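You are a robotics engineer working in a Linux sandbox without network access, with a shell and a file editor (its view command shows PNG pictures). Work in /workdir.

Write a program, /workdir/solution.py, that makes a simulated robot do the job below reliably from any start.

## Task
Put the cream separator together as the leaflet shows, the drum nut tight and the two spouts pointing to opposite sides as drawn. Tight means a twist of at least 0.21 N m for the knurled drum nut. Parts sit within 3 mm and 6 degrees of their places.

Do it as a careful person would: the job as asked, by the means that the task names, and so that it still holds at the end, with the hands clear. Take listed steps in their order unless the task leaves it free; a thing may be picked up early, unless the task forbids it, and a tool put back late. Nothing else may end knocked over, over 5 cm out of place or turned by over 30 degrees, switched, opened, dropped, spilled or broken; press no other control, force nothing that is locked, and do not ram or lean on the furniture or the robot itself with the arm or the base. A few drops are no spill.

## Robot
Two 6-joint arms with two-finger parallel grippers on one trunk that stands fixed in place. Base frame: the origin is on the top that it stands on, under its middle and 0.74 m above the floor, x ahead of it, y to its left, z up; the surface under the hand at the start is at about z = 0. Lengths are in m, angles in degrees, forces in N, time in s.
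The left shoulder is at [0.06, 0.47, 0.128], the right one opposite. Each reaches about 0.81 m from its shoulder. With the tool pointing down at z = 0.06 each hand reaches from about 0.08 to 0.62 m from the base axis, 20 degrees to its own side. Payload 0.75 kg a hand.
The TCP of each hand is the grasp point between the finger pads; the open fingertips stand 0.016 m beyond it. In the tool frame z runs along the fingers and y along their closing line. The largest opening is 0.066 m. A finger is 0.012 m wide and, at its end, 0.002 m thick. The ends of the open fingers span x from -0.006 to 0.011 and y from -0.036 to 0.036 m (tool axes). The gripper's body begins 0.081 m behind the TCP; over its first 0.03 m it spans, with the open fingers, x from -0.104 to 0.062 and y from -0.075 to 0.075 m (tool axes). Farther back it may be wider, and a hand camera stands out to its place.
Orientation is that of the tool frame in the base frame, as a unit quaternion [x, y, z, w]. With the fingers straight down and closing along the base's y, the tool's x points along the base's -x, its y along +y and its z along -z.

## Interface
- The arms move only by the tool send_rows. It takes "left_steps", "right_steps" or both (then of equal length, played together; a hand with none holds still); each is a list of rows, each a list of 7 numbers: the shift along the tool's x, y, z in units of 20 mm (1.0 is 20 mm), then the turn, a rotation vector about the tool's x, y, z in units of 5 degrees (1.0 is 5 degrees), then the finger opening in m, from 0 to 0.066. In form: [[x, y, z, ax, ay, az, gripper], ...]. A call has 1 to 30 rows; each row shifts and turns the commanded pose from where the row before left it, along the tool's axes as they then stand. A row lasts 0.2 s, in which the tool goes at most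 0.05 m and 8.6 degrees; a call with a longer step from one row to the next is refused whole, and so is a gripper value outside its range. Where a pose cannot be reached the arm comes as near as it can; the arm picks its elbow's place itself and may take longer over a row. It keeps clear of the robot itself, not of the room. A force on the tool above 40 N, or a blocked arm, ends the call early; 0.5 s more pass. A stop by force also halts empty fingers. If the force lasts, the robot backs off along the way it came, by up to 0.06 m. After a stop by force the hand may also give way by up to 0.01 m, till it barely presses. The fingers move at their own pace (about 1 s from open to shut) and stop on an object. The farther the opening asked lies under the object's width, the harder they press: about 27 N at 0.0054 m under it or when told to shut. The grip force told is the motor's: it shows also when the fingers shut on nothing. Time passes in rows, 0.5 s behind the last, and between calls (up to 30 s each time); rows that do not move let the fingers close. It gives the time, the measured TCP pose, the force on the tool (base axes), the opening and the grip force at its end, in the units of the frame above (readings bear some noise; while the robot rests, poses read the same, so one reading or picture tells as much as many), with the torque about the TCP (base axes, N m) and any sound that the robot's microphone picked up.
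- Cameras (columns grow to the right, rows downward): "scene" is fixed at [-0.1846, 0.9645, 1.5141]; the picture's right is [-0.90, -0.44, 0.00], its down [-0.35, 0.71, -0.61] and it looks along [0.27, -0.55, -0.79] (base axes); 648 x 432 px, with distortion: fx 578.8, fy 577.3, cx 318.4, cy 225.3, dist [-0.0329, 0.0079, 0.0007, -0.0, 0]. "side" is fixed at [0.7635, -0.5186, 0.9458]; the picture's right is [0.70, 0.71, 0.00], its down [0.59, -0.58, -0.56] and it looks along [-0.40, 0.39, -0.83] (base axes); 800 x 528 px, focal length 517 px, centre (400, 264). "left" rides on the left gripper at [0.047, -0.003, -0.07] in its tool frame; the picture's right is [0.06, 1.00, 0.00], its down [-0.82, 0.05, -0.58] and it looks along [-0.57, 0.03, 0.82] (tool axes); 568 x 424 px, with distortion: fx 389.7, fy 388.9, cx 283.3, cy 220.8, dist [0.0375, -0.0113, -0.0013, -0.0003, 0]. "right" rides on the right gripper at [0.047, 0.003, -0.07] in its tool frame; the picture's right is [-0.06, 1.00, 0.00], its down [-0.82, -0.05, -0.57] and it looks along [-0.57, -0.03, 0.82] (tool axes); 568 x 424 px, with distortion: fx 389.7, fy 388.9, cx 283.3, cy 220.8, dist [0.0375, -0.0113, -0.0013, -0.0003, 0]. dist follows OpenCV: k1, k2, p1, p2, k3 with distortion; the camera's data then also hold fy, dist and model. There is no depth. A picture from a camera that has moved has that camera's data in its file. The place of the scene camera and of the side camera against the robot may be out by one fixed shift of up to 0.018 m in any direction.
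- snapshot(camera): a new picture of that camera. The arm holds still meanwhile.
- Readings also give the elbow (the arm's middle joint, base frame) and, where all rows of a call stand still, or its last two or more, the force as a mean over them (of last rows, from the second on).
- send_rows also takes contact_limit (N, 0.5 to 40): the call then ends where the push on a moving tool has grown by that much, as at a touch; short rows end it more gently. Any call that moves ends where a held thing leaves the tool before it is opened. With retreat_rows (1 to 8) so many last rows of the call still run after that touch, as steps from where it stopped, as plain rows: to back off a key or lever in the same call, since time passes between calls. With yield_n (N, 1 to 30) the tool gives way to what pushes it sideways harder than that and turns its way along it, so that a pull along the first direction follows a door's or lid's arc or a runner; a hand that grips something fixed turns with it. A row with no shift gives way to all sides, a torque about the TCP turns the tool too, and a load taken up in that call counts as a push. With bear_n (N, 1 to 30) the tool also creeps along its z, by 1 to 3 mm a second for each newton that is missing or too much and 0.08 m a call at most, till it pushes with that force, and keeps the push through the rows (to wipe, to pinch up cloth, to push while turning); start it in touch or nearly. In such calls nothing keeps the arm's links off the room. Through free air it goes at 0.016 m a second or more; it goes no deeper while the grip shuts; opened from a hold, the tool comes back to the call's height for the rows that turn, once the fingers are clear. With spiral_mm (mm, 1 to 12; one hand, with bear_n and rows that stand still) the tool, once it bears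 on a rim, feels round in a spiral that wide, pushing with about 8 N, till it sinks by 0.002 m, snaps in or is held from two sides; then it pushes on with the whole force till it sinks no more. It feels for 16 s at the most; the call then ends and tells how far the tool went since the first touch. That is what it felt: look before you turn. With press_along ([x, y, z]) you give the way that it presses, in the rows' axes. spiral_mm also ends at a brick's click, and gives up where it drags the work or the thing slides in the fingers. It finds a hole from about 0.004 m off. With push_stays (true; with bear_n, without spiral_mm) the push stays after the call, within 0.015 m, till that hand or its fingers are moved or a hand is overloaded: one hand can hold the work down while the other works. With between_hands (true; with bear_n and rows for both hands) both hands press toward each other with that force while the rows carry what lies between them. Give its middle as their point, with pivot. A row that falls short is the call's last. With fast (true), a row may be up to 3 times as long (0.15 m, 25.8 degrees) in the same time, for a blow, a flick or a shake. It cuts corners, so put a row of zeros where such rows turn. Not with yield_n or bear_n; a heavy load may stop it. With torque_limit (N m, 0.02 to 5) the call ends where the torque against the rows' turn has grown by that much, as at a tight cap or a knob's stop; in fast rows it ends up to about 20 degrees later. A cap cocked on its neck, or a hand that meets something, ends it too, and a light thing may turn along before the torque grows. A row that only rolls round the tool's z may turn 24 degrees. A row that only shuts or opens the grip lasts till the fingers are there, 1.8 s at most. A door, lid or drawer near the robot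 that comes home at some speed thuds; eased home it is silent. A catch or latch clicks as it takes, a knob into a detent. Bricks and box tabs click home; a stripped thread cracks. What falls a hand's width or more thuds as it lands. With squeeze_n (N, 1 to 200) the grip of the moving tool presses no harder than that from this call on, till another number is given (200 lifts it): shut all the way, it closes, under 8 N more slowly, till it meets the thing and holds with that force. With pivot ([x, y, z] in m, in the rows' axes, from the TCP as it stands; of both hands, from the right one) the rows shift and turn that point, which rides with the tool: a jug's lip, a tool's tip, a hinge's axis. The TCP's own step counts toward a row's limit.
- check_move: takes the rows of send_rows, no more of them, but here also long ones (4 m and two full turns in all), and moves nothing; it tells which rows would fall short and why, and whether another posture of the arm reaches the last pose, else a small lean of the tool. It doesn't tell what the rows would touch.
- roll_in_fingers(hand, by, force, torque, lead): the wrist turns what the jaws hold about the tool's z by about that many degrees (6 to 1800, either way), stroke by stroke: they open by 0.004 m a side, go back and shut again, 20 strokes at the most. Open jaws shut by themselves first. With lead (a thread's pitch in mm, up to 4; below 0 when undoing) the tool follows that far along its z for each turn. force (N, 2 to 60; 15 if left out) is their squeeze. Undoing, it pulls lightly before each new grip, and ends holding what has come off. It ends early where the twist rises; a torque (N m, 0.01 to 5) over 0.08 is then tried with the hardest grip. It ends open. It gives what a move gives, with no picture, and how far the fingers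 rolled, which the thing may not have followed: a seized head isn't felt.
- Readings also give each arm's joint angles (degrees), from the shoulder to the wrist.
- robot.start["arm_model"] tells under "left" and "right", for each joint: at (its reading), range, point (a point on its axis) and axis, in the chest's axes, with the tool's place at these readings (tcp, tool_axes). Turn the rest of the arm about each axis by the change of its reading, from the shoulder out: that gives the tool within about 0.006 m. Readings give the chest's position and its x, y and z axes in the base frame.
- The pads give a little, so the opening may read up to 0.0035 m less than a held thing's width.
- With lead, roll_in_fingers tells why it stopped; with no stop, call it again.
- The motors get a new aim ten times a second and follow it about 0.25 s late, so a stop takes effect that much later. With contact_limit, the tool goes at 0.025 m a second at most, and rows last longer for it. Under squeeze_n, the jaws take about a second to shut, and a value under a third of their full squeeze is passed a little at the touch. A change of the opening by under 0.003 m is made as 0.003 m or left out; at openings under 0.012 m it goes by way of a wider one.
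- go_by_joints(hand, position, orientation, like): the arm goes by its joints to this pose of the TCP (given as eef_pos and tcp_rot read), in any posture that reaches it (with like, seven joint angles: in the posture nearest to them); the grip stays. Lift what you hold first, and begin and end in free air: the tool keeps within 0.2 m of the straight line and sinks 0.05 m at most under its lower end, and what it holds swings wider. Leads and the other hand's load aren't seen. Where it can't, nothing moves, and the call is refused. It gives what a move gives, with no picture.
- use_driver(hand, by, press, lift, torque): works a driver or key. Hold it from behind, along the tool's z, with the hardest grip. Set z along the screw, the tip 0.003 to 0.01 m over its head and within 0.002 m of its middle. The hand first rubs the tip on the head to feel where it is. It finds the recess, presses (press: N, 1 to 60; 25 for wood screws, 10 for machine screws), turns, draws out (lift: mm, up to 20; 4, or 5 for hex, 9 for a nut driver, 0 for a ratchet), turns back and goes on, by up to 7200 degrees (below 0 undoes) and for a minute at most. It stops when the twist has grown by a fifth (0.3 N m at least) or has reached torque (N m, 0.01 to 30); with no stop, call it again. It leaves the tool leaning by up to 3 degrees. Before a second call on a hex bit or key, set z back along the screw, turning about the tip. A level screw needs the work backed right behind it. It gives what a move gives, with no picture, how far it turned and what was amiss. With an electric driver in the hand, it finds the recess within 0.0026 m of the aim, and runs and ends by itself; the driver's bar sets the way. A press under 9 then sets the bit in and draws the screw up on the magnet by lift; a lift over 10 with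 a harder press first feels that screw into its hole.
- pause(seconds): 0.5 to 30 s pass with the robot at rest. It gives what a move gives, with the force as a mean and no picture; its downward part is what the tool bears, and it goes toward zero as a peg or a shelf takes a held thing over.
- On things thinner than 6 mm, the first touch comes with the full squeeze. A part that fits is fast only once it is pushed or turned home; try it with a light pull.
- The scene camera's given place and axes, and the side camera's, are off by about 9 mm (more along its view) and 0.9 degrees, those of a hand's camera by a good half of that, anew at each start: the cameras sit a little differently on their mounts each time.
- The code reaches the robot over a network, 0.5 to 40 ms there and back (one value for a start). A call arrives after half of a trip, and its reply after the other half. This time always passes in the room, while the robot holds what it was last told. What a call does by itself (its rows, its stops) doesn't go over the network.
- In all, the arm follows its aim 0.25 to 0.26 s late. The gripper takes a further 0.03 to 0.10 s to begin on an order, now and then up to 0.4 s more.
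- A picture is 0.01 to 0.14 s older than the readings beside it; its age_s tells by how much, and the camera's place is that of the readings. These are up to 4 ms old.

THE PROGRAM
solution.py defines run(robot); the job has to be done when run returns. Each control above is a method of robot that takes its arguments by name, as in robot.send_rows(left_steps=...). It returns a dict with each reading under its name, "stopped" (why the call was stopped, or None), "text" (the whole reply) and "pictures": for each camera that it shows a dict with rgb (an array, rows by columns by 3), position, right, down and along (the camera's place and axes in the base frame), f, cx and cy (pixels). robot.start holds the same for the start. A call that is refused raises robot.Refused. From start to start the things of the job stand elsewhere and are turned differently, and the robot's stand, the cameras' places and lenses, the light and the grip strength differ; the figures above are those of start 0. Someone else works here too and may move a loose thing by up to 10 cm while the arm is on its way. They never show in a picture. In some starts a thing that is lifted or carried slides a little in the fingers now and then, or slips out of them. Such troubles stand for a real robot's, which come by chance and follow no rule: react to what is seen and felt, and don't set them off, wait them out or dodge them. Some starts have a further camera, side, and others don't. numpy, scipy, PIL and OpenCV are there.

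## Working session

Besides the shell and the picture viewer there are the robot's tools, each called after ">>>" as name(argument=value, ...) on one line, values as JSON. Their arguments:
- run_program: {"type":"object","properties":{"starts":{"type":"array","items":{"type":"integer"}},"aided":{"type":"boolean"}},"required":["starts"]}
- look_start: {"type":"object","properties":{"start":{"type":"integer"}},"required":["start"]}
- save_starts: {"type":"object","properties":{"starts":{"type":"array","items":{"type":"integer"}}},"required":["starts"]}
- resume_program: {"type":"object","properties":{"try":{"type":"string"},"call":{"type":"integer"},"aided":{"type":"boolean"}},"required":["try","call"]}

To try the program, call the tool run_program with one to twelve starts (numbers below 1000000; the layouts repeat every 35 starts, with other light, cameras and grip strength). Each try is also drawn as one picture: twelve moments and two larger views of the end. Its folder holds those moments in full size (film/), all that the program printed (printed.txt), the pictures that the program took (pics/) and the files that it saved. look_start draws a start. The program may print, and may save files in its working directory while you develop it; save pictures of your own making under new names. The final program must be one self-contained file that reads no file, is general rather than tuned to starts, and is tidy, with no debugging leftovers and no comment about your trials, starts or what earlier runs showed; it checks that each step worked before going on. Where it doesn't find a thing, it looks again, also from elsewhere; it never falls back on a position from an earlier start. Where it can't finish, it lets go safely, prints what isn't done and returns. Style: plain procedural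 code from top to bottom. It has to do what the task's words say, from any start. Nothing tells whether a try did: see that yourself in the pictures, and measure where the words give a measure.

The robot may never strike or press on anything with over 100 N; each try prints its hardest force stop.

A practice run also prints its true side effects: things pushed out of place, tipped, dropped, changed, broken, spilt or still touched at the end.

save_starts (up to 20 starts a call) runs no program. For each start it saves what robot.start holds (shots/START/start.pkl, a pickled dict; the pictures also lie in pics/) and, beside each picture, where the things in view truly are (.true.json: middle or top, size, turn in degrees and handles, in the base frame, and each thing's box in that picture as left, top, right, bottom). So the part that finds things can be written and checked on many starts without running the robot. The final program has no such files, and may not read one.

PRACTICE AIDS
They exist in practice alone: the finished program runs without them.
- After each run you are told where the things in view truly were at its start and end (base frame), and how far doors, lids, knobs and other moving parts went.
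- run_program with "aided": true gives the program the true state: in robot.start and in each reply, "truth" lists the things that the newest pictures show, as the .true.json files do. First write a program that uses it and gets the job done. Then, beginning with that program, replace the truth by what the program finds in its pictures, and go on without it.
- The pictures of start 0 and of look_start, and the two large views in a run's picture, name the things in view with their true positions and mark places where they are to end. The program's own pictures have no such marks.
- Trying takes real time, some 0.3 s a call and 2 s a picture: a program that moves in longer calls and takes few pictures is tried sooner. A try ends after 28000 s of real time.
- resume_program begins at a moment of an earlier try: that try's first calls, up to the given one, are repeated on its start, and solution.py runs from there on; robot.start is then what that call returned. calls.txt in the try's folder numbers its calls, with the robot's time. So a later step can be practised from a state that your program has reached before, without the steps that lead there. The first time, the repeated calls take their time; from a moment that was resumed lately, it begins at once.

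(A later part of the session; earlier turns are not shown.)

>>> run_program(starts=[71,63,43,44,45,46,47,48,49,50,51,52])

```text
start 71: the program ran to its end; ended at 755 s after 324 calls; force stops 0; side effects: none; picture: runs/023_start71/film.png
truly, at the start (base frame, m): drum bottom middle [0.149, -0.037, 0.05], turned -179.0 degrees; drum seal middle [0.257, -0.025, 0.018], turned -102.0 degrees; milk distributor middle [0.38, 0.045, 0.027], turned -110.0 degrees; cone disc middle [0.265, 0.335, 0.028], turned -83.0 degrees; cone disc middle [0.275, 0.255, 0.028], turned -83.0 degrees; cone disc middle [0.285, 0.176, 0.028], turned -83.0 degrees; cone disc middle [0.344, 0.345, 0.028], turned -83.0 degrees; cone disc middle [0.354, 0.266, 0.028], turned -83.0 degrees; cone disc middle [0.364, 0.186, 0.028], turned -83.0 degrees; cone disc middle [0.423, 0.355, 0.028], turned -83.0 degrees; cone disc middle [0.433, 0.276, 0.028], turned -83.0 degrees; brass top disc middle [0.444, 0.196, 0.032], turned -83.0 degrees; drum hood middle [0.486, 0.033, 0.031], turned -70.0 degrees; skim milk spout middle [0.17, -0.261, 0.034], turned -177.0 degrees; cream spout middle [0.45, -0.295, 0.027], turned -103.0 degrees; float chamber middle [0.232, -0.515, 0.019], turned 53.0 degrees
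truly, at the end (base frame, m): drum bottom middle [0.23, -0.096, 0.046], turned 170.0 degrees; drum seal middle [0.258, -0.024, 0.018], turned -101.0 degrees; milk distributor middle [0.38, 0.044, 0.027], turned -110.0 degrees; cone disc middle [0.411, 0.103, 0.007], turned -139.0 degrees; cone disc middle [0.351, 0.249, 0.029], turned -96.0 degrees; cone disc middle [0.284, 0.177, 0.028], turned -83.0 degrees; cone disc middle [0.345, 0.346, 0.028], turned -83.0 degrees; cone disc middle [0.355, 0.266, 0.028], turned -83.0 degrees; cone disc middle [0.365, 0.186, 0.028], turned -75.0 degrees; cone disc middle [0.425, 0.355, 0.028], turned -83.0 degrees; cone disc middle [0.434, 0.276, 0.028], turned -83.0 degrees; brass top disc middle [0.444, 0.196, 0.032], turned -83.0 degrees; drum hood middle [0.486, 0.033, 0.031], turned -70.0 degrees; skim milk spout middle [0.17, -0.261, 0.034], turned -177.0 degrees; cream spout middle [0.453, -0.294, 0.027], turned -104.0 degrees; float chamber middle [0.232, -0.515, 0.019], turned 53.0 degrees
calls 324 t 754.6 cpu 269 steps 0

start 63: the program ran to its end; ended at 698 s after 304 calls; force stops 0; side effects: none; picture: runs/023_start63/film.png
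truly, at the start (base frame, m): drum bottom middle [0.147, 0.014, 0.05], turned 148.0 degrees; drum seal middle [0.243, -0.128, 0.018], turned -61.0 degrees; milk distributor middle [0.503, -0.034, 0.027], turned -38.0 degrees; cone disc middle [0.433, 0.359, 0.028], turned -86.0 degrees; cone disc middle [0.439, 0.279, 0.028], turned -86.0 degrees; cone disc middle [0.445, 0.199, 0.028], turned -86.0 degrees; cone disc middle [0.513, 0.364, 0.028], turned -86.0 degrees; cone disc middle [0.519, 0.284, 0.028], turned -86.0 degrees; cone disc middle [0.524, 0.205, 0.028], turned -86.0 degrees; cone disc middle [0.593, 0.37, 0.028], turned -86.0 degrees; cone disc middle [0.598, 0.29, 0.028], turned -86.0 degrees; brass top disc middle [0.604, 0.21, 0.032], turned -86.0 degrees; drum hood middle [0.238, 0.117, 0.031], turned -149.0 degrees; skim milk spout middle [0.29, -0.343, 0.034], turned -3.0 degrees; cream spout middle [0.449, -0.258, 0.027], turned -94.0 degrees; float chamber middle [0.287, -0.525, 0.019], turned 149.0 degrees
truly, at the end (base frame, m): 
calls 304 t 698.4 cpu 230 steps 0

start 43: the program ran to its end; ended at 176 s after 69 calls; force stops 0; side effects: wj disc5 is still touched; picture: runs/023_start43/film.png
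truly, at the start (base frame, m): drum bottom middle [0.114, -0.086, 0.05], turned 54.0 degrees; drum seal middle [0.281, -0.114, 0.018], turned -117.0 degrees; milk distributor middle [0.42, 0.065, 0.027], turned 11.0 degrees; cone disc middle [0.381, 0.36, 0.028], turned -98.0 degrees; cone disc middle [0.371, 0.281, 0.028], turned -98.0 degrees; cone disc middle [0.36, 0.202, 0.028], turned -98.0 degrees; cone disc middle [0.461, 0.35, 0.028], turned -98.0 degrees; cone disc middle [0.45, 0.27, 0.028], turned -98.0 degrees; cone disc middle [0.439, 0.191, 0.028], turned -98.0 degrees; cone disc middle [0.54, 0.339, 0.028], turned -98.0 degrees; cone disc middle [0.529, 0.26, 0.028], turned -98.0 degrees; brass top disc middle [0.518, 0.18, 0.032], turned -98.0 degrees; drum hood middle [0.512, -0.082, 0.031], turned -173.0 degrees; skim milk spout middle [0.32, -0.273, 0.034], turned -90.0 degrees; cream spout middle [0.451, -0.266, 0.027], turned -97.0 degrees; float chamber middle [0.421, -0.5, 0.019], turned 113.0 degrees
truly, at the end (base frame, m): drum bottom middle [0.114, -0.086, 0.05], turned 54.0 degrees; drum seal middle [0.281, -0.114, 0.018], turned -117.0 degrees; milk distributor middle [0.42, 0.065, 0.027], turned 11.0 degrees; cone disc middle [0.381, 0.36, 0.028], turned -98.0 degrees; cone disc middle [0.371, 0.281, 0.028], turned -98.0 degrees; cone disc middle [0.499, 0.215, 0.021], turned -33.0 degrees; cone disc middle [0.461, 0.35, 0.028], turned -98.0 degrees; cone disc middle [0.45, 0.27, 0.028], turned -98.0 degrees; cone disc middle [0.405, -0.064, 0.19], turned 151.0 degrees; cone disc middle [0.54, 0.339, 0.028], turned -98.0 degrees; cone disc middle [0.53, 0.26, 0.028], turned -97.0 degrees; brass top disc middle [0.519, 0.179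, 0.032], turned -99.0 degrees; drum hood middle [0.512, -0.082, 0.031], turned -173.0 degrees; skim milk spout middle [0.32, -0.273, 0.034], turned -90.0 degrees; cream spout middle [0.451, -0.266, 0.027], turned -97.0 degrees; float chamber middle [0.421, -0.5, 0.019], turned 113.0 degrees
calls 69 t 176.1 cpu 65 steps 0

start 44: the program ran to its end; ended at 733 s after 284 calls; force stops 0; side effects: wj disc2 is still touched; wj disc2 does not stay where it was left; picture: runs/023_start44/film.png
truly, at the start (base frame, m): drum bottom middle [0.203, -0.142, 0.05], turned -4.0 degrees; drum seal middle [0.304, -0.051, 0.018], turned -106.0 degrees; milk distributor middle [0.129, 0.152, 0.027], turned 1.0 degrees; cone disc middle [0.329, 0.282, 0.028], turned -76.0 degrees; cone disc middle [0.349, 0.204, 0.028], turned -76.0 degrees; cone disc middle [0.368, 0.127, 0.028], turned -76.0 degrees; cone disc middle [0.406, 0.302, 0.028], turned -76.0 degrees; cone disc middle [0.426, 0.224, 0.028], turned -76.0 degrees; cone disc middle [0.446, 0.147, 0.028], turned -76.0 degrees; cone disc middle [0.484, 0.321, 0.028], turned -76.0 degrees; cone disc middle [0.504, 0.244, 0.028], turned -76.0 degrees; brass top disc middle [0.523, 0.166, 0.032], turned -76.0 degrees; drum hood middle [0.506, -0.007, 0.031], turned 130.0 degrees; skim milk spout middle [0.327, -0.244, 0.034], turned -89.0 degrees; cream spout middle [0.455, -0.268, 0.027], turned -90.0 degrees; float chamber middle [0.289, -0.474, 0.019], turned -130.0 degrees
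truly, at the end (base frame, m): drum bottom middle [0.301, -0.152, 0.046], turned -23.0 degrees; drum seal middle [0.299, -0.048, 0.018], turned -112.0 degrees; milk distributor middle [0.129, 0.152, 0.027], turned 1.0 degrees; cone disc middle [0.297, 0.228, 0.012], turned 38.0 degrees; cone disc middle [0.384, 0.228, 0.019], turned -137.0 degrees; cone disc middle [0.413, -0.07, 0.197], turned -86.0 degrees; cone disc middle [0.406, 0.302, 0.028], turned -76.0 degrees; cone disc middle [0.427, 0.224, 0.028], turned -77.0 degrees; cone disc middle [0.446, 0.147, 0.028], turned -76.0 degrees; cone disc middle [0.484, 0.321, 0.028], turned -76.0 degrees; cone disc middle [0.504, 0.244, 0.028], turned -76.0 degrees; brass top disc middle [0.523, 0.166, 0.032], turned -76.0 degrees; drum hood middle [0.506, -0.007, 0.031], turned 130.0 degrees; skim milk spout middle [0.39, -0.241, 0.056], turned -10.0 degrees; cream spout middle [0.461, -0.272, 0.027], turned -92.0 degrees; float chamber middle [0.289, -0.474, 0.019], turned -130.0 degrees
calls 284 t 732.9 cpu 294 steps 0

start 45: the program ran to its end; ended at 433 s after 188 calls; force stops 0; side effects: wj tap is still touched; picture: runs/023_start45/film.png
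truly, at the start (base frame, m): drum bottom middle [0.509, -0.021, 0.05], turned -19.0 degrees; drum seal middle [0.211, -0.075, 0.018], turned -90.0 degrees; milk distributor middle [0.471, 0.079, 0.027], turned 17.0 degrees; cone disc middle [0.332, 0.326, 0.028], turned -89.0 degrees; cone disc middle [0.333, 0.246, 0.028], turned -89.0 degrees; cone disc middle [0.334, 0.166, 0.028], turned -89.0 degrees; cone disc middle [0.412, 0.327, 0.028], turned -89.0 degrees; cone disc middle [0.413, 0.247, 0.028], turned -89.0 degrees; cone disc middle [0.414, 0.167, 0.028], turned -89.0 degrees; cone disc middle [0.492, 0.328, 0.028], turned -89.0 degrees; cone disc middle [0.493, 0.248, 0.028], turned -89.0 degrees; brass top disc middle [0.494, 0.168, 0.032], turned -89.0 degrees; drum hood middle [0.221, 0.197, 0.031], turned 114.0 degrees; skim milk spout middle [0.223, -0.331, 0.034], turned -90.0 degrees; cream spout middle [0.351, -0.226, 0.027], turned -96.0 degrees; float chamber middle [0.4, -0.587, 0.019], turned 34.0 degrees
truly, at the end (base frame, m): drum bottom middle [0.509, -0.021, 0.05], turned -19.0 degrees; drum seal middle [0.179, 0.06, 0.002], turned -63.0 degrees; milk distributor middle [0.485, 0.079, 0.027], turned 15.0 degrees; cone disc middle [0.322, 0.034, 0.007], turned -102.0 degrees; cone disc middle [0.426, 0.189, 0.029], turned -19.0 degrees; cone disc middle [0.335, 0.167, 0.028], turned -88.0 degrees; cone disc middle [0.412, 0.327, 0.028], turned -89.0 degrees; cone disc middle [0.413, 0.247, 0.028], turned -89.0 degrees; cone disc middle [0.413, 0.167, 0.028], turned -88.0 degrees; cone disc middle [0.492, 0.328, 0.028], turned -89.0 degrees; cone disc middle [0.493, 0.248, 0.028], turned -89.0 degrees; brass top disc middle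 [0.494, 0.168, 0.032], turned -89.0 degrees; drum hood middle [0.221, 0.197, 0.031], turned 114.0 degrees; skim milk spout middle [0.223, -0.331, 0.034], turned -90.0 degrees; cream spout middle [0.351, -0.226, 0.027], turned -96.0 degrees; float chamber middle [0.4, -0.587, 0.019], turned 34.0 degrees
calls 188 t 432.8 cpu 138 steps 0

start 46: the program ran to its end; ended at 925 s after 529 calls; force stops 0; side effects: none; picture: runs/023_start46/film.png
truly, at the start (base frame, m): drum bottom middle [0.242, 0.183, 0.05], turned -93.0 degrees; drum seal middle [0.304, 0.052, 0.018], turned -109.0 degrees; milk distributor middle [0.189, 0.311, 0.027], turned 17.0 degrees; cone disc middle [0.353, 0.341, 0.028], turned -88.0 degrees; cone disc middle [0.355, 0.261, 0.028], turned -88.0 degrees; cone disc middle [0.357, 0.181, 0.028], turned -88.0 degrees; cone disc middle [0.433, 0.343, 0.028], turned -88.0 degrees; cone disc middle [0.435, 0.263, 0.028], turned -88.0 degrees; cone disc middle [0.437, 0.183, 0.028], turned -88.0 degrees; cone disc middle [0.513, 0.345, 0.028], turned -88.0 degrees; cone disc middle [0.515, 0.265, 0.028], turned -88.0 degrees; brass top disc middle [0.517, 0.185, 0.032], turned -88.0 degrees; drum hood middle [0.657, 0.298, 0.031], turned -176.0 degrees; skim milk spout middle [0.219, -0.2, 0.034], turned -3.0 degrees; cream spout middle [0.439, -0.187, 0.027], turned -95.0 degrees; float chamber middle [0.288, -0.381, 0.019], turned 117.0 degrees
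truly, at the end (base frame, m): drum bottom middle [0.242, 0.183, 0.05], turned -93.0 degrees; drum seal middle [0.304, 0.052, 0.018], turned -109.0 degrees; milk distributor middle [0.368, 0.228, 0.025], turned -121.0 degrees; cone disc middle [0.352, 0.341, 0.028], turned 52.0 degrees; cone disc middle [0.354, 0.261, 0.028], turned -88.0 degrees; cone disc middle [0.357, 0.181, 0.028], turned -88.0 degrees; cone disc middle [0.432, 0.343, 0.028], turned -88.0 degrees; cone disc middle [0.434, 0.263, 0.028], turned -88.0 degrees; cone disc middle [0.437, 0.183, 0.028], turned -88.0 degrees; cone disc middle [0.511, 0.346, 0.028], turned -88.0 degrees; cone disc middle [0.514, 0.266, 0.028], turned -88.0 degrees; brass top disc middle [0.516, 0.186, 0.032], turned -88.0 degrees; drum hood middle [0.657, 0.298, 0.031], turned -176.0 degrees; skim milk spout middle [0.219, -0.2, 0.034], turned -3.0 degrees; cream spout middle [0.4, -0.118, 0.058], turned -93.0 degrees; float chamber middle [0.288, -0.381, 0.019], turned 117.0 degrees
calls 529 t 925.2 cpu 165 steps 0

start 47: the program ran to its end; ended at 657 s after 256 calls; force stops 0; side effects: wj drum is still touched; picture: runs/023_start47/film.png
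truly, at the start (base frame, m): drum bottom middle [0.404, -0.093, 0.05], turned 98.0 degrees; drum seal middle [0.138, -0.053, 0.018], turned -89.0 degrees; milk distributor middle [0.226, -0.161, 0.027], turned 172.0 degrees; cone disc middle [0.252, 0.365, 0.028], turned -87.0 degrees; cone disc middle [0.256, 0.285, 0.028], turned -87.0 degrees; cone disc middle [0.26, 0.205, 0.028], turned -87.0 degrees; cone disc middle [0.332, 0.369, 0.028], turned -87.0 degrees; cone disc middle [0.336, 0.289, 0.028], turned -87.0 degrees; cone disc middle [0.34, 0.209, 0.028], turned -87.0 degrees; cone disc middle [0.411, 0.373, 0.028], turned -87.0 degrees; cone disc middle [0.416, 0.293, 0.028], turned -87.0 degrees; brass top disc middle [0.42, 0.214, 0.032], turned -87.0 degrees; drum hood middle [0.397, 0.089, 0.031], turned -62.0 degrees; skim milk spout middle [0.198, -0.331, 0.034], turned -79.0 degrees; cream spout middle [0.34, -0.242, 0.027], turned 91.0 degrees; float chamber middle [0.296, -0.588, 0.019], turned 128.0 degrees
truly, at the end (base frame, m): drum bottom middle [0.458, -0.094, 0.057], turned 162.0 degrees; drum seal middle [0.138, -0.053, 0.018], turned -89.0 degrees; milk distributor middle [0.226, -0.161, 0.027], turned 172.0 degrees; cone disc middle [0.356, 0.204, 0.029], turned -133.0 degrees; cone disc middle [0.251, 0.364, 0.028], turned -67.0 degrees; cone disc middle [0.26, 0.205, 0.028], turned -87.0 degrees; cone disc middle [0.332, 0.369, 0.028], turned -87.0 degrees; cone disc middle [0.336, 0.289, 0.028], turned -87.0 degrees; cone disc middle [0.34, 0.209, 0.028], turned -87.0 degrees; cone disc middle [0.411, 0.373, 0.028], turned -87.0 degrees; cone disc middle [0.416, 0.293, 0.028], turned -87.0 degrees; brass top disc middle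 [0.466, 0.256, 0.017], turned 114.0 degrees; drum hood middle [0.047, 0.136, 0.03], turned 19.0 degrees; skim milk spout middle [0.198, -0.331, 0.034], turned -79.0 degrees; cream spout middle [0.34, -0.242, 0.027], turned 91.0 degrees; float chamber middle [0.296, -0.588, 0.019], turned 128.0 degrees
calls 256 t 656.8 cpu 257 steps 0

start 48: the program ran to its end; ended at 655 s after 311 calls; force stops 0; side effects: none; picture: runs/023_start48/film.png
truly, at the start (base frame, m): drum bottom middle [0.142, -0.115, 0.05], turned -118.0 degrees; drum seal middle [0.272, -0.142, 0.018], turned -97.0 degrees; milk distributor middle [0.125, 0.076, 0.027], turned -47.0 degrees; cone disc middle [0.383, 0.335, 0.028], turned -97.0 degrees; cone disc middle [0.374, 0.255, 0.028], turned -97.0 degrees; cone disc middle [0.364, 0.176, 0.028], turned -97.0 degrees; cone disc middle [0.463, 0.325, 0.028], turned -97.0 degrees; cone disc middle [0.453, 0.246, 0.028], turned -97.0 degrees; cone disc middle [0.443, 0.166, 0.028], turned -97.0 degrees; cone disc middle [0.542, 0.315, 0.028], turned -97.0 degrees; cone disc middle [0.532, 0.236, 0.028], turned -97.0 degrees; brass top disc middle [0.523, 0.157, 0.032], turned -97.0 degrees; drum hood middle [0.425, 0.054, 0.031], turned -74.0 degrees; skim milk spout middle [0.265, -0.275, 0.034], turned 165.0 degrees; cream spout middle [0.43, -0.321, 0.027], turned -88.0 degrees; float chamber middle [0.259, -0.425, 0.019], turned -16.0 degrees
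truly, at the end (base frame, m): drum bottom middle [0.275, 0.002, 0.05], turned -127.0 degrees; drum seal middle [0.272, -0.142, 0.018], turned -97.0 degrees; milk distributor middle [0.125, 0.076, 0.027], turned -47.0 degrees; cone disc middle [0.383, 0.336, 0.028], turned -97.0 degrees; cone disc middle [0.373, 0.256, 0.028], turned -97.0 degrees; cone disc middle [0.363, 0.176, 0.028], turned 89.0 degrees; cone disc middle [0.463, 0.326, 0.028], turned -97.0 degrees; cone disc middle [0.453, 0.246, 0.028], turned -97.0 degrees; cone disc middle [0.444, 0.167, 0.028], turned -98.0 degrees; cone disc middle [0.542, 0.316, 0.028], turned -97.0 degrees; cone disc middle [0.532, 0.236, 0.028], turned -97.0 degrees; brass top disc middle [0.522, 0.157, 0.032], turned -97.0 degrees; drum hood middle [0.425, 0.053, 0.031], turned -74.0 degrees; skim milk spout middle [0.257, -0.276, 0.034], turned 165.0 degrees; cream spout middle [0.383, -0.277, 0.027], turned -89.0 degrees; float chamber middle [0.259, -0.425, 0.019], turned -16.0 degrees
calls 311 t 655.1 cpu 177 steps 0

start 49: the program ran to its end; ended at 424 s after 176 calls; force stops 0; side effects: wj disc0 is still touched; picture: runs/023_start49/film.png
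truly, at the start (base frame, m): drum bottom middle [0.156, -0.07, 0.05], turned -164.0 degrees; drum seal middle [0.275, -0.064, 0.018], turned -114.0 degrees; milk distributor middle [0.64, 0.249, 0.027], turned -83.0 degrees; cone disc middle [0.34, 0.335, 0.028], turned -90.0 degrees; cone disc middle [0.34, 0.255, 0.028], turned -90.0 degrees; cone disc middle [0.34, 0.175, 0.028], turned -90.0 degrees; cone disc middle [0.42, 0.335, 0.028], turned -90.0 degrees; cone disc middle [0.42, 0.255, 0.028], turned -90.0 degrees; cone disc middle [0.42, 0.175, 0.028], turned -90.0 degrees; cone disc middle [0.5, 0.335, 0.028], turned -90.0 degrees; cone disc middle [0.5, 0.255, 0.028], turned -90.0 degrees; brass top disc middle [0.5, 0.175, 0.032], turned -90.0 degrees; drum hood middle [0.209, 0.237, 0.031], turned -77.0 degrees; skim milk spout middle [0.326, -0.29, 0.034], turned -92.0 degrees; cream spout middle [0.448, -0.241, 0.027], turned -88.0 degrees; float chamber middle [0.304, -0.477, 0.019], turned 29.0 degrees
truly, at the end (base frame, m): drum bottom middle [0.156, -0.07, 0.05], turned -164.0 degrees; drum seal middle [0.275, -0.064, 0.018], turned -114.0 degrees; milk distributor middle [0.64, 0.249, 0.027], turned -83.0 degrees; cone disc middle [0.368, 0.319, 0.074], turned -86.0 degrees; cone disc middle [0.334, 0.338, 0.029], turned 136.0 degrees; cone disc middle [0.338, 0.177, 0.028], turned -90.0 degrees; cone disc middle [0.417, 0.337, 0.028], turned -90.0 degrees; cone disc middle [0.417, 0.257, 0.028], turned -90.0 degrees; cone disc middle [0.418, 0.177, 0.028], turned -90.0 degrees; cone disc middle [0.497, 0.337, 0.028], turned -90.0 degrees; cone disc middle [0.497, 0.257, 0.028], turned -90.0 degrees; brass top disc middle [0.498,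 0.177, 0.032], turned -90.0 degrees; drum hood middle [0.209, 0.237, 0.031], turned -77.0 degrees; skim milk spout middle [0.326, -0.29, 0.034], turned -92.0 degrees; cream spout middle [0.448, -0.241, 0.027], turned -88.0 degrees; float chamber middle [0.304, -0.477, 0.019], turned 29.0 degrees
calls 176 t 423.6 cpu 142 steps 0

start 50: the program ran to its end; ended at 153 s after 75 calls; force stops 0; side effects: wj cream is still touched; picture: runs/023_start50/film.png
truly, at the start (base frame, m): drum bottom middle [0.153, 0.096, 0.05], turned -99.0 degrees; drum seal middle [0.216, -0.087, 0.018], turned -58.0 degrees; milk distributor middle [0.356, 0.053, 0.027], turned -49.0 degrees; cone disc middle [0.35, 0.305, 0.028], turned -84.0 degrees; cone disc middle [0.358, 0.226, 0.028], turned -84.0 degrees; cone disc middle [0.366, 0.146, 0.028], turned -84.0 degrees; cone disc middle [0.43, 0.313, 0.028], turned -84.0 degrees; cone disc middle [0.437, 0.233, 0.028], turned -84.0 degrees; cone disc middle [0.445, 0.154, 0.028], turned -84.0 degrees; cone disc middle [0.509, 0.321, 0.028], turned -84.0 degrees; cone disc middle [0.517, 0.241, 0.028], turned -84.0 degrees; brass top disc middle [0.525, 0.162, 0.032], turned -84.0 degrees; drum hood middle [0.532, 0.049, 0.031], turned 142.0 degrees; skim milk spout middle [0.206, -0.279, 0.034], turned 104.0 degrees; cream spout middle [0.455, -0.256, 0.027], turned -93.0 degrees; float chamber middle [0.364, -0.422, 0.019], turned 176.0 degrees
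truly, at the end (base frame, m): drum bottom middle [0.153, 0.096, 0.05], turned -99.0 degrees; drum seal middle [0.216, -0.087, 0.018], turned -58.0 degrees; milk distributor middle [0.356, 0.053, 0.027], turned -49.0 degrees; cone disc middle [0.35, 0.305, 0.028], turned -84.0 degrees; cone disc middle [0.358, 0.226, 0.028], turned -84.0 degrees; cone disc middle [0.366, 0.146, 0.028], turned -84.0 degrees; cone disc middle [0.43, 0.313, 0.028], turned -84.0 degrees; cone disc middle [0.437, 0.233, 0.028], turned -84.0 degrees; cone disc middle [0.445, 0.154, 0.028], turned -84.0 degrees; cone disc middle [0.509, 0.321, 0.028], turned -84.0 degrees; cone disc middle [0.517, 0.241, 0.028], turned -84.0 degrees; brass top disc middle [0.525, 0.162, 0.032], turned -84.0 degrees; drum hood middle [0.532, 0.049, 0.031], turned 142.0 degrees; skim milk spout middle [0.206, -0.279, 0.034], turned 104.0 degrees; cream spout middle [0.454, -0.253, 0.066], turned -98.0 degrees; float chamber middle [0.37, -0.441, 0.019], turned -173.0 degrees
calls 75 t 153.2 cpu 41 steps 0

start 51: the program ran to its end; ended at 326 s after 132 calls; force stops 0; side effects: wj cream is still touched; picture: runs/023_start51/film.png
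truly, at the start (base frame, m): drum bottom middle [0.116, -0.029, 0.05], turned -82.0 degrees; drum seal middle [0.232, -0.055, 0.018], turned -63.0 degrees; milk distributor middle [0.262, 0.326, 0.027], turned 96.0 degrees; cone disc middle [0.382, 0.342, 0.028], turned -102.0 degrees; cone disc middle [0.365, 0.264, 0.028], turned -102.0 degrees; cone disc middle [0.349, 0.185, 0.028], turned -102.0 degrees; cone disc middle [0.46, 0.325, 0.028], turned -102.0 degrees; cone disc middle [0.444, 0.247, 0.028], turned -102.0 degrees; cone disc middle [0.427, 0.169, 0.028], turned -102.0 degrees; cone disc middle [0.539, 0.308, 0.028], turned -102.0 degrees; cone disc middle [0.522, 0.23, 0.028], turned -102.0 degrees; brass top disc middle [0.505, 0.152, 0.032], turned -102.0 degrees; drum hood middle [0.201, 0.086, 0.031], turned -158.0 degrees; skim milk spout middle [0.235, -0.27, 0.034], turned -112.0 degrees; cream spout middle [0.426, -0.229, 0.027], turned -105.0 degrees; float chamber middle [0.237, -0.509, 0.019], turned -2.0 degrees
truly, at the end (base frame, m): drum bottom middle [0.116, -0.029, 0.05], turned -82.0 degrees; drum seal middle [0.232, -0.055, 0.018], turned -63.0 degrees; milk distributor middle [0.262, 0.326, 0.027], turned 96.0 degrees; cone disc middle [0.382, 0.343, 0.028], turned -102.0 degrees; cone disc middle [0.345, 0.186, 0.03], turned -87.0 degrees; cone disc middle [0.381, 0.169, 0.025], turned -106.0 degrees; cone disc middle [0.46, 0.326, 0.028], turned -102.0 degrees; cone disc middle [0.443, 0.248, 0.028], turned -102.0 degrees; cone disc middle [0.426, 0.17, 0.028], turned -102.0 degrees; cone disc middle [0.538, 0.309, 0.028], turned -102.0 degrees; cone disc middle [0.521, 0.231, 0.028], turned -102.0 degrees; brass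 top disc middle [0.504, 0.153, 0.032], turned -102.0 degrees; drum hood middle [0.201, 0.086, 0.031], turned -158.0 degrees; skim milk spout middle [0.235, -0.27, 0.034], turned -112.0 degrees; cream spout middle [0.51, -0.334, 0.074], turned -162.0 degrees; float chamber middle [0.237, -0.509, 0.019], turned -2.0 degrees
calls 132 t 326.1 cpu 131 steps 0

start 52: the program ran to its end; ended at 692 s after 310 calls; force stops 0; side effects: none; picture: runs/023_start52/film.png
truly, at the start (base frame, m): drum bottom middle [0.183, -0.091, 0.05], turned 132.0 degrees; drum seal middle [0.29, 0.041, 0.018], turned -96.0 degrees; milk distributor middle [0.568, 0.428, 0.027], turned 89.0 degrees; cone disc middle [0.319, 0.472, 0.028], turned -95.0 degrees; cone disc middle [0.312, 0.392, 0.028], turned -95.0 degrees; cone disc middle [0.306, 0.313, 0.028], turned -95.0 degrees; cone disc middle [0.399, 0.466, 0.028], turned -95.0 degrees; cone disc middle [0.392, 0.386, 0.028], turned -95.0 degrees; cone disc middle [0.386, 0.306, 0.028], turned -95.0 degrees; cone disc middle [0.478, 0.459, 0.028], turned -95.0 degrees; cone disc middle [0.472, 0.379, 0.028], turned -95.0 degrees; brass top disc middle [0.465, 0.3, 0.032], turned -95.0 degrees; drum hood middle [0.353, 0.175, 0.031], turned 138.0 degrees; skim milk spout middle [0.297, -0.198, 0.034], turned -92.0 degrees; cream spout middle [0.445, -0.202, 0.027], turned -83.0 degrees; float chamber middle [0.232, -0.373, 0.019], turned 92.0 degrees
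truly, at the end (base frame, m): drum bottom middle [0.183, -0.091, 0.05], turned 132.0 degrees; drum seal middle [0.29, 0.041, 0.018], turned -96.0 degrees; milk distributor middle [0.303, 0.149, 0.027], turned 9.0 degrees; cone disc middle [0.318, 0.472, 0.028], turned -95.0 degrees; cone disc middle [0.305, 0.313, 0.028], turned -84.0 degrees; cone disc middle [0.355, 0.347, 0.015], turned 166.0 degrees; cone disc middle [0.398, 0.466, 0.028], turned -95.0 degrees; cone disc middle [0.391, 0.386, 0.028], turned -95.0 degrees; cone disc middle [0.385, 0.306, 0.028], turned -95.0 degrees; cone disc middle [0.477, 0.459, 0.028], turned -95.0 degrees; cone disc middle [0.471, 0.379, 0.028], turned -95.0 degrees; brass top disc middle [0.464, 0.3, 0.032], turned -95.0 degrees; drum hood middle [0.43, 0.185, 0.031], turned -143.0 degrees; skim milk spout middle [0.297, -0.198, 0.034], turned -92.0 degrees; cream spout middle [0.445, -0.202, 0.027], turned -83.0 degrees; float chamber middle [0.232, -0.373, 0.019], turned 92.0 degrees
calls 310 t 692.2 cpu 259 steps 0
```

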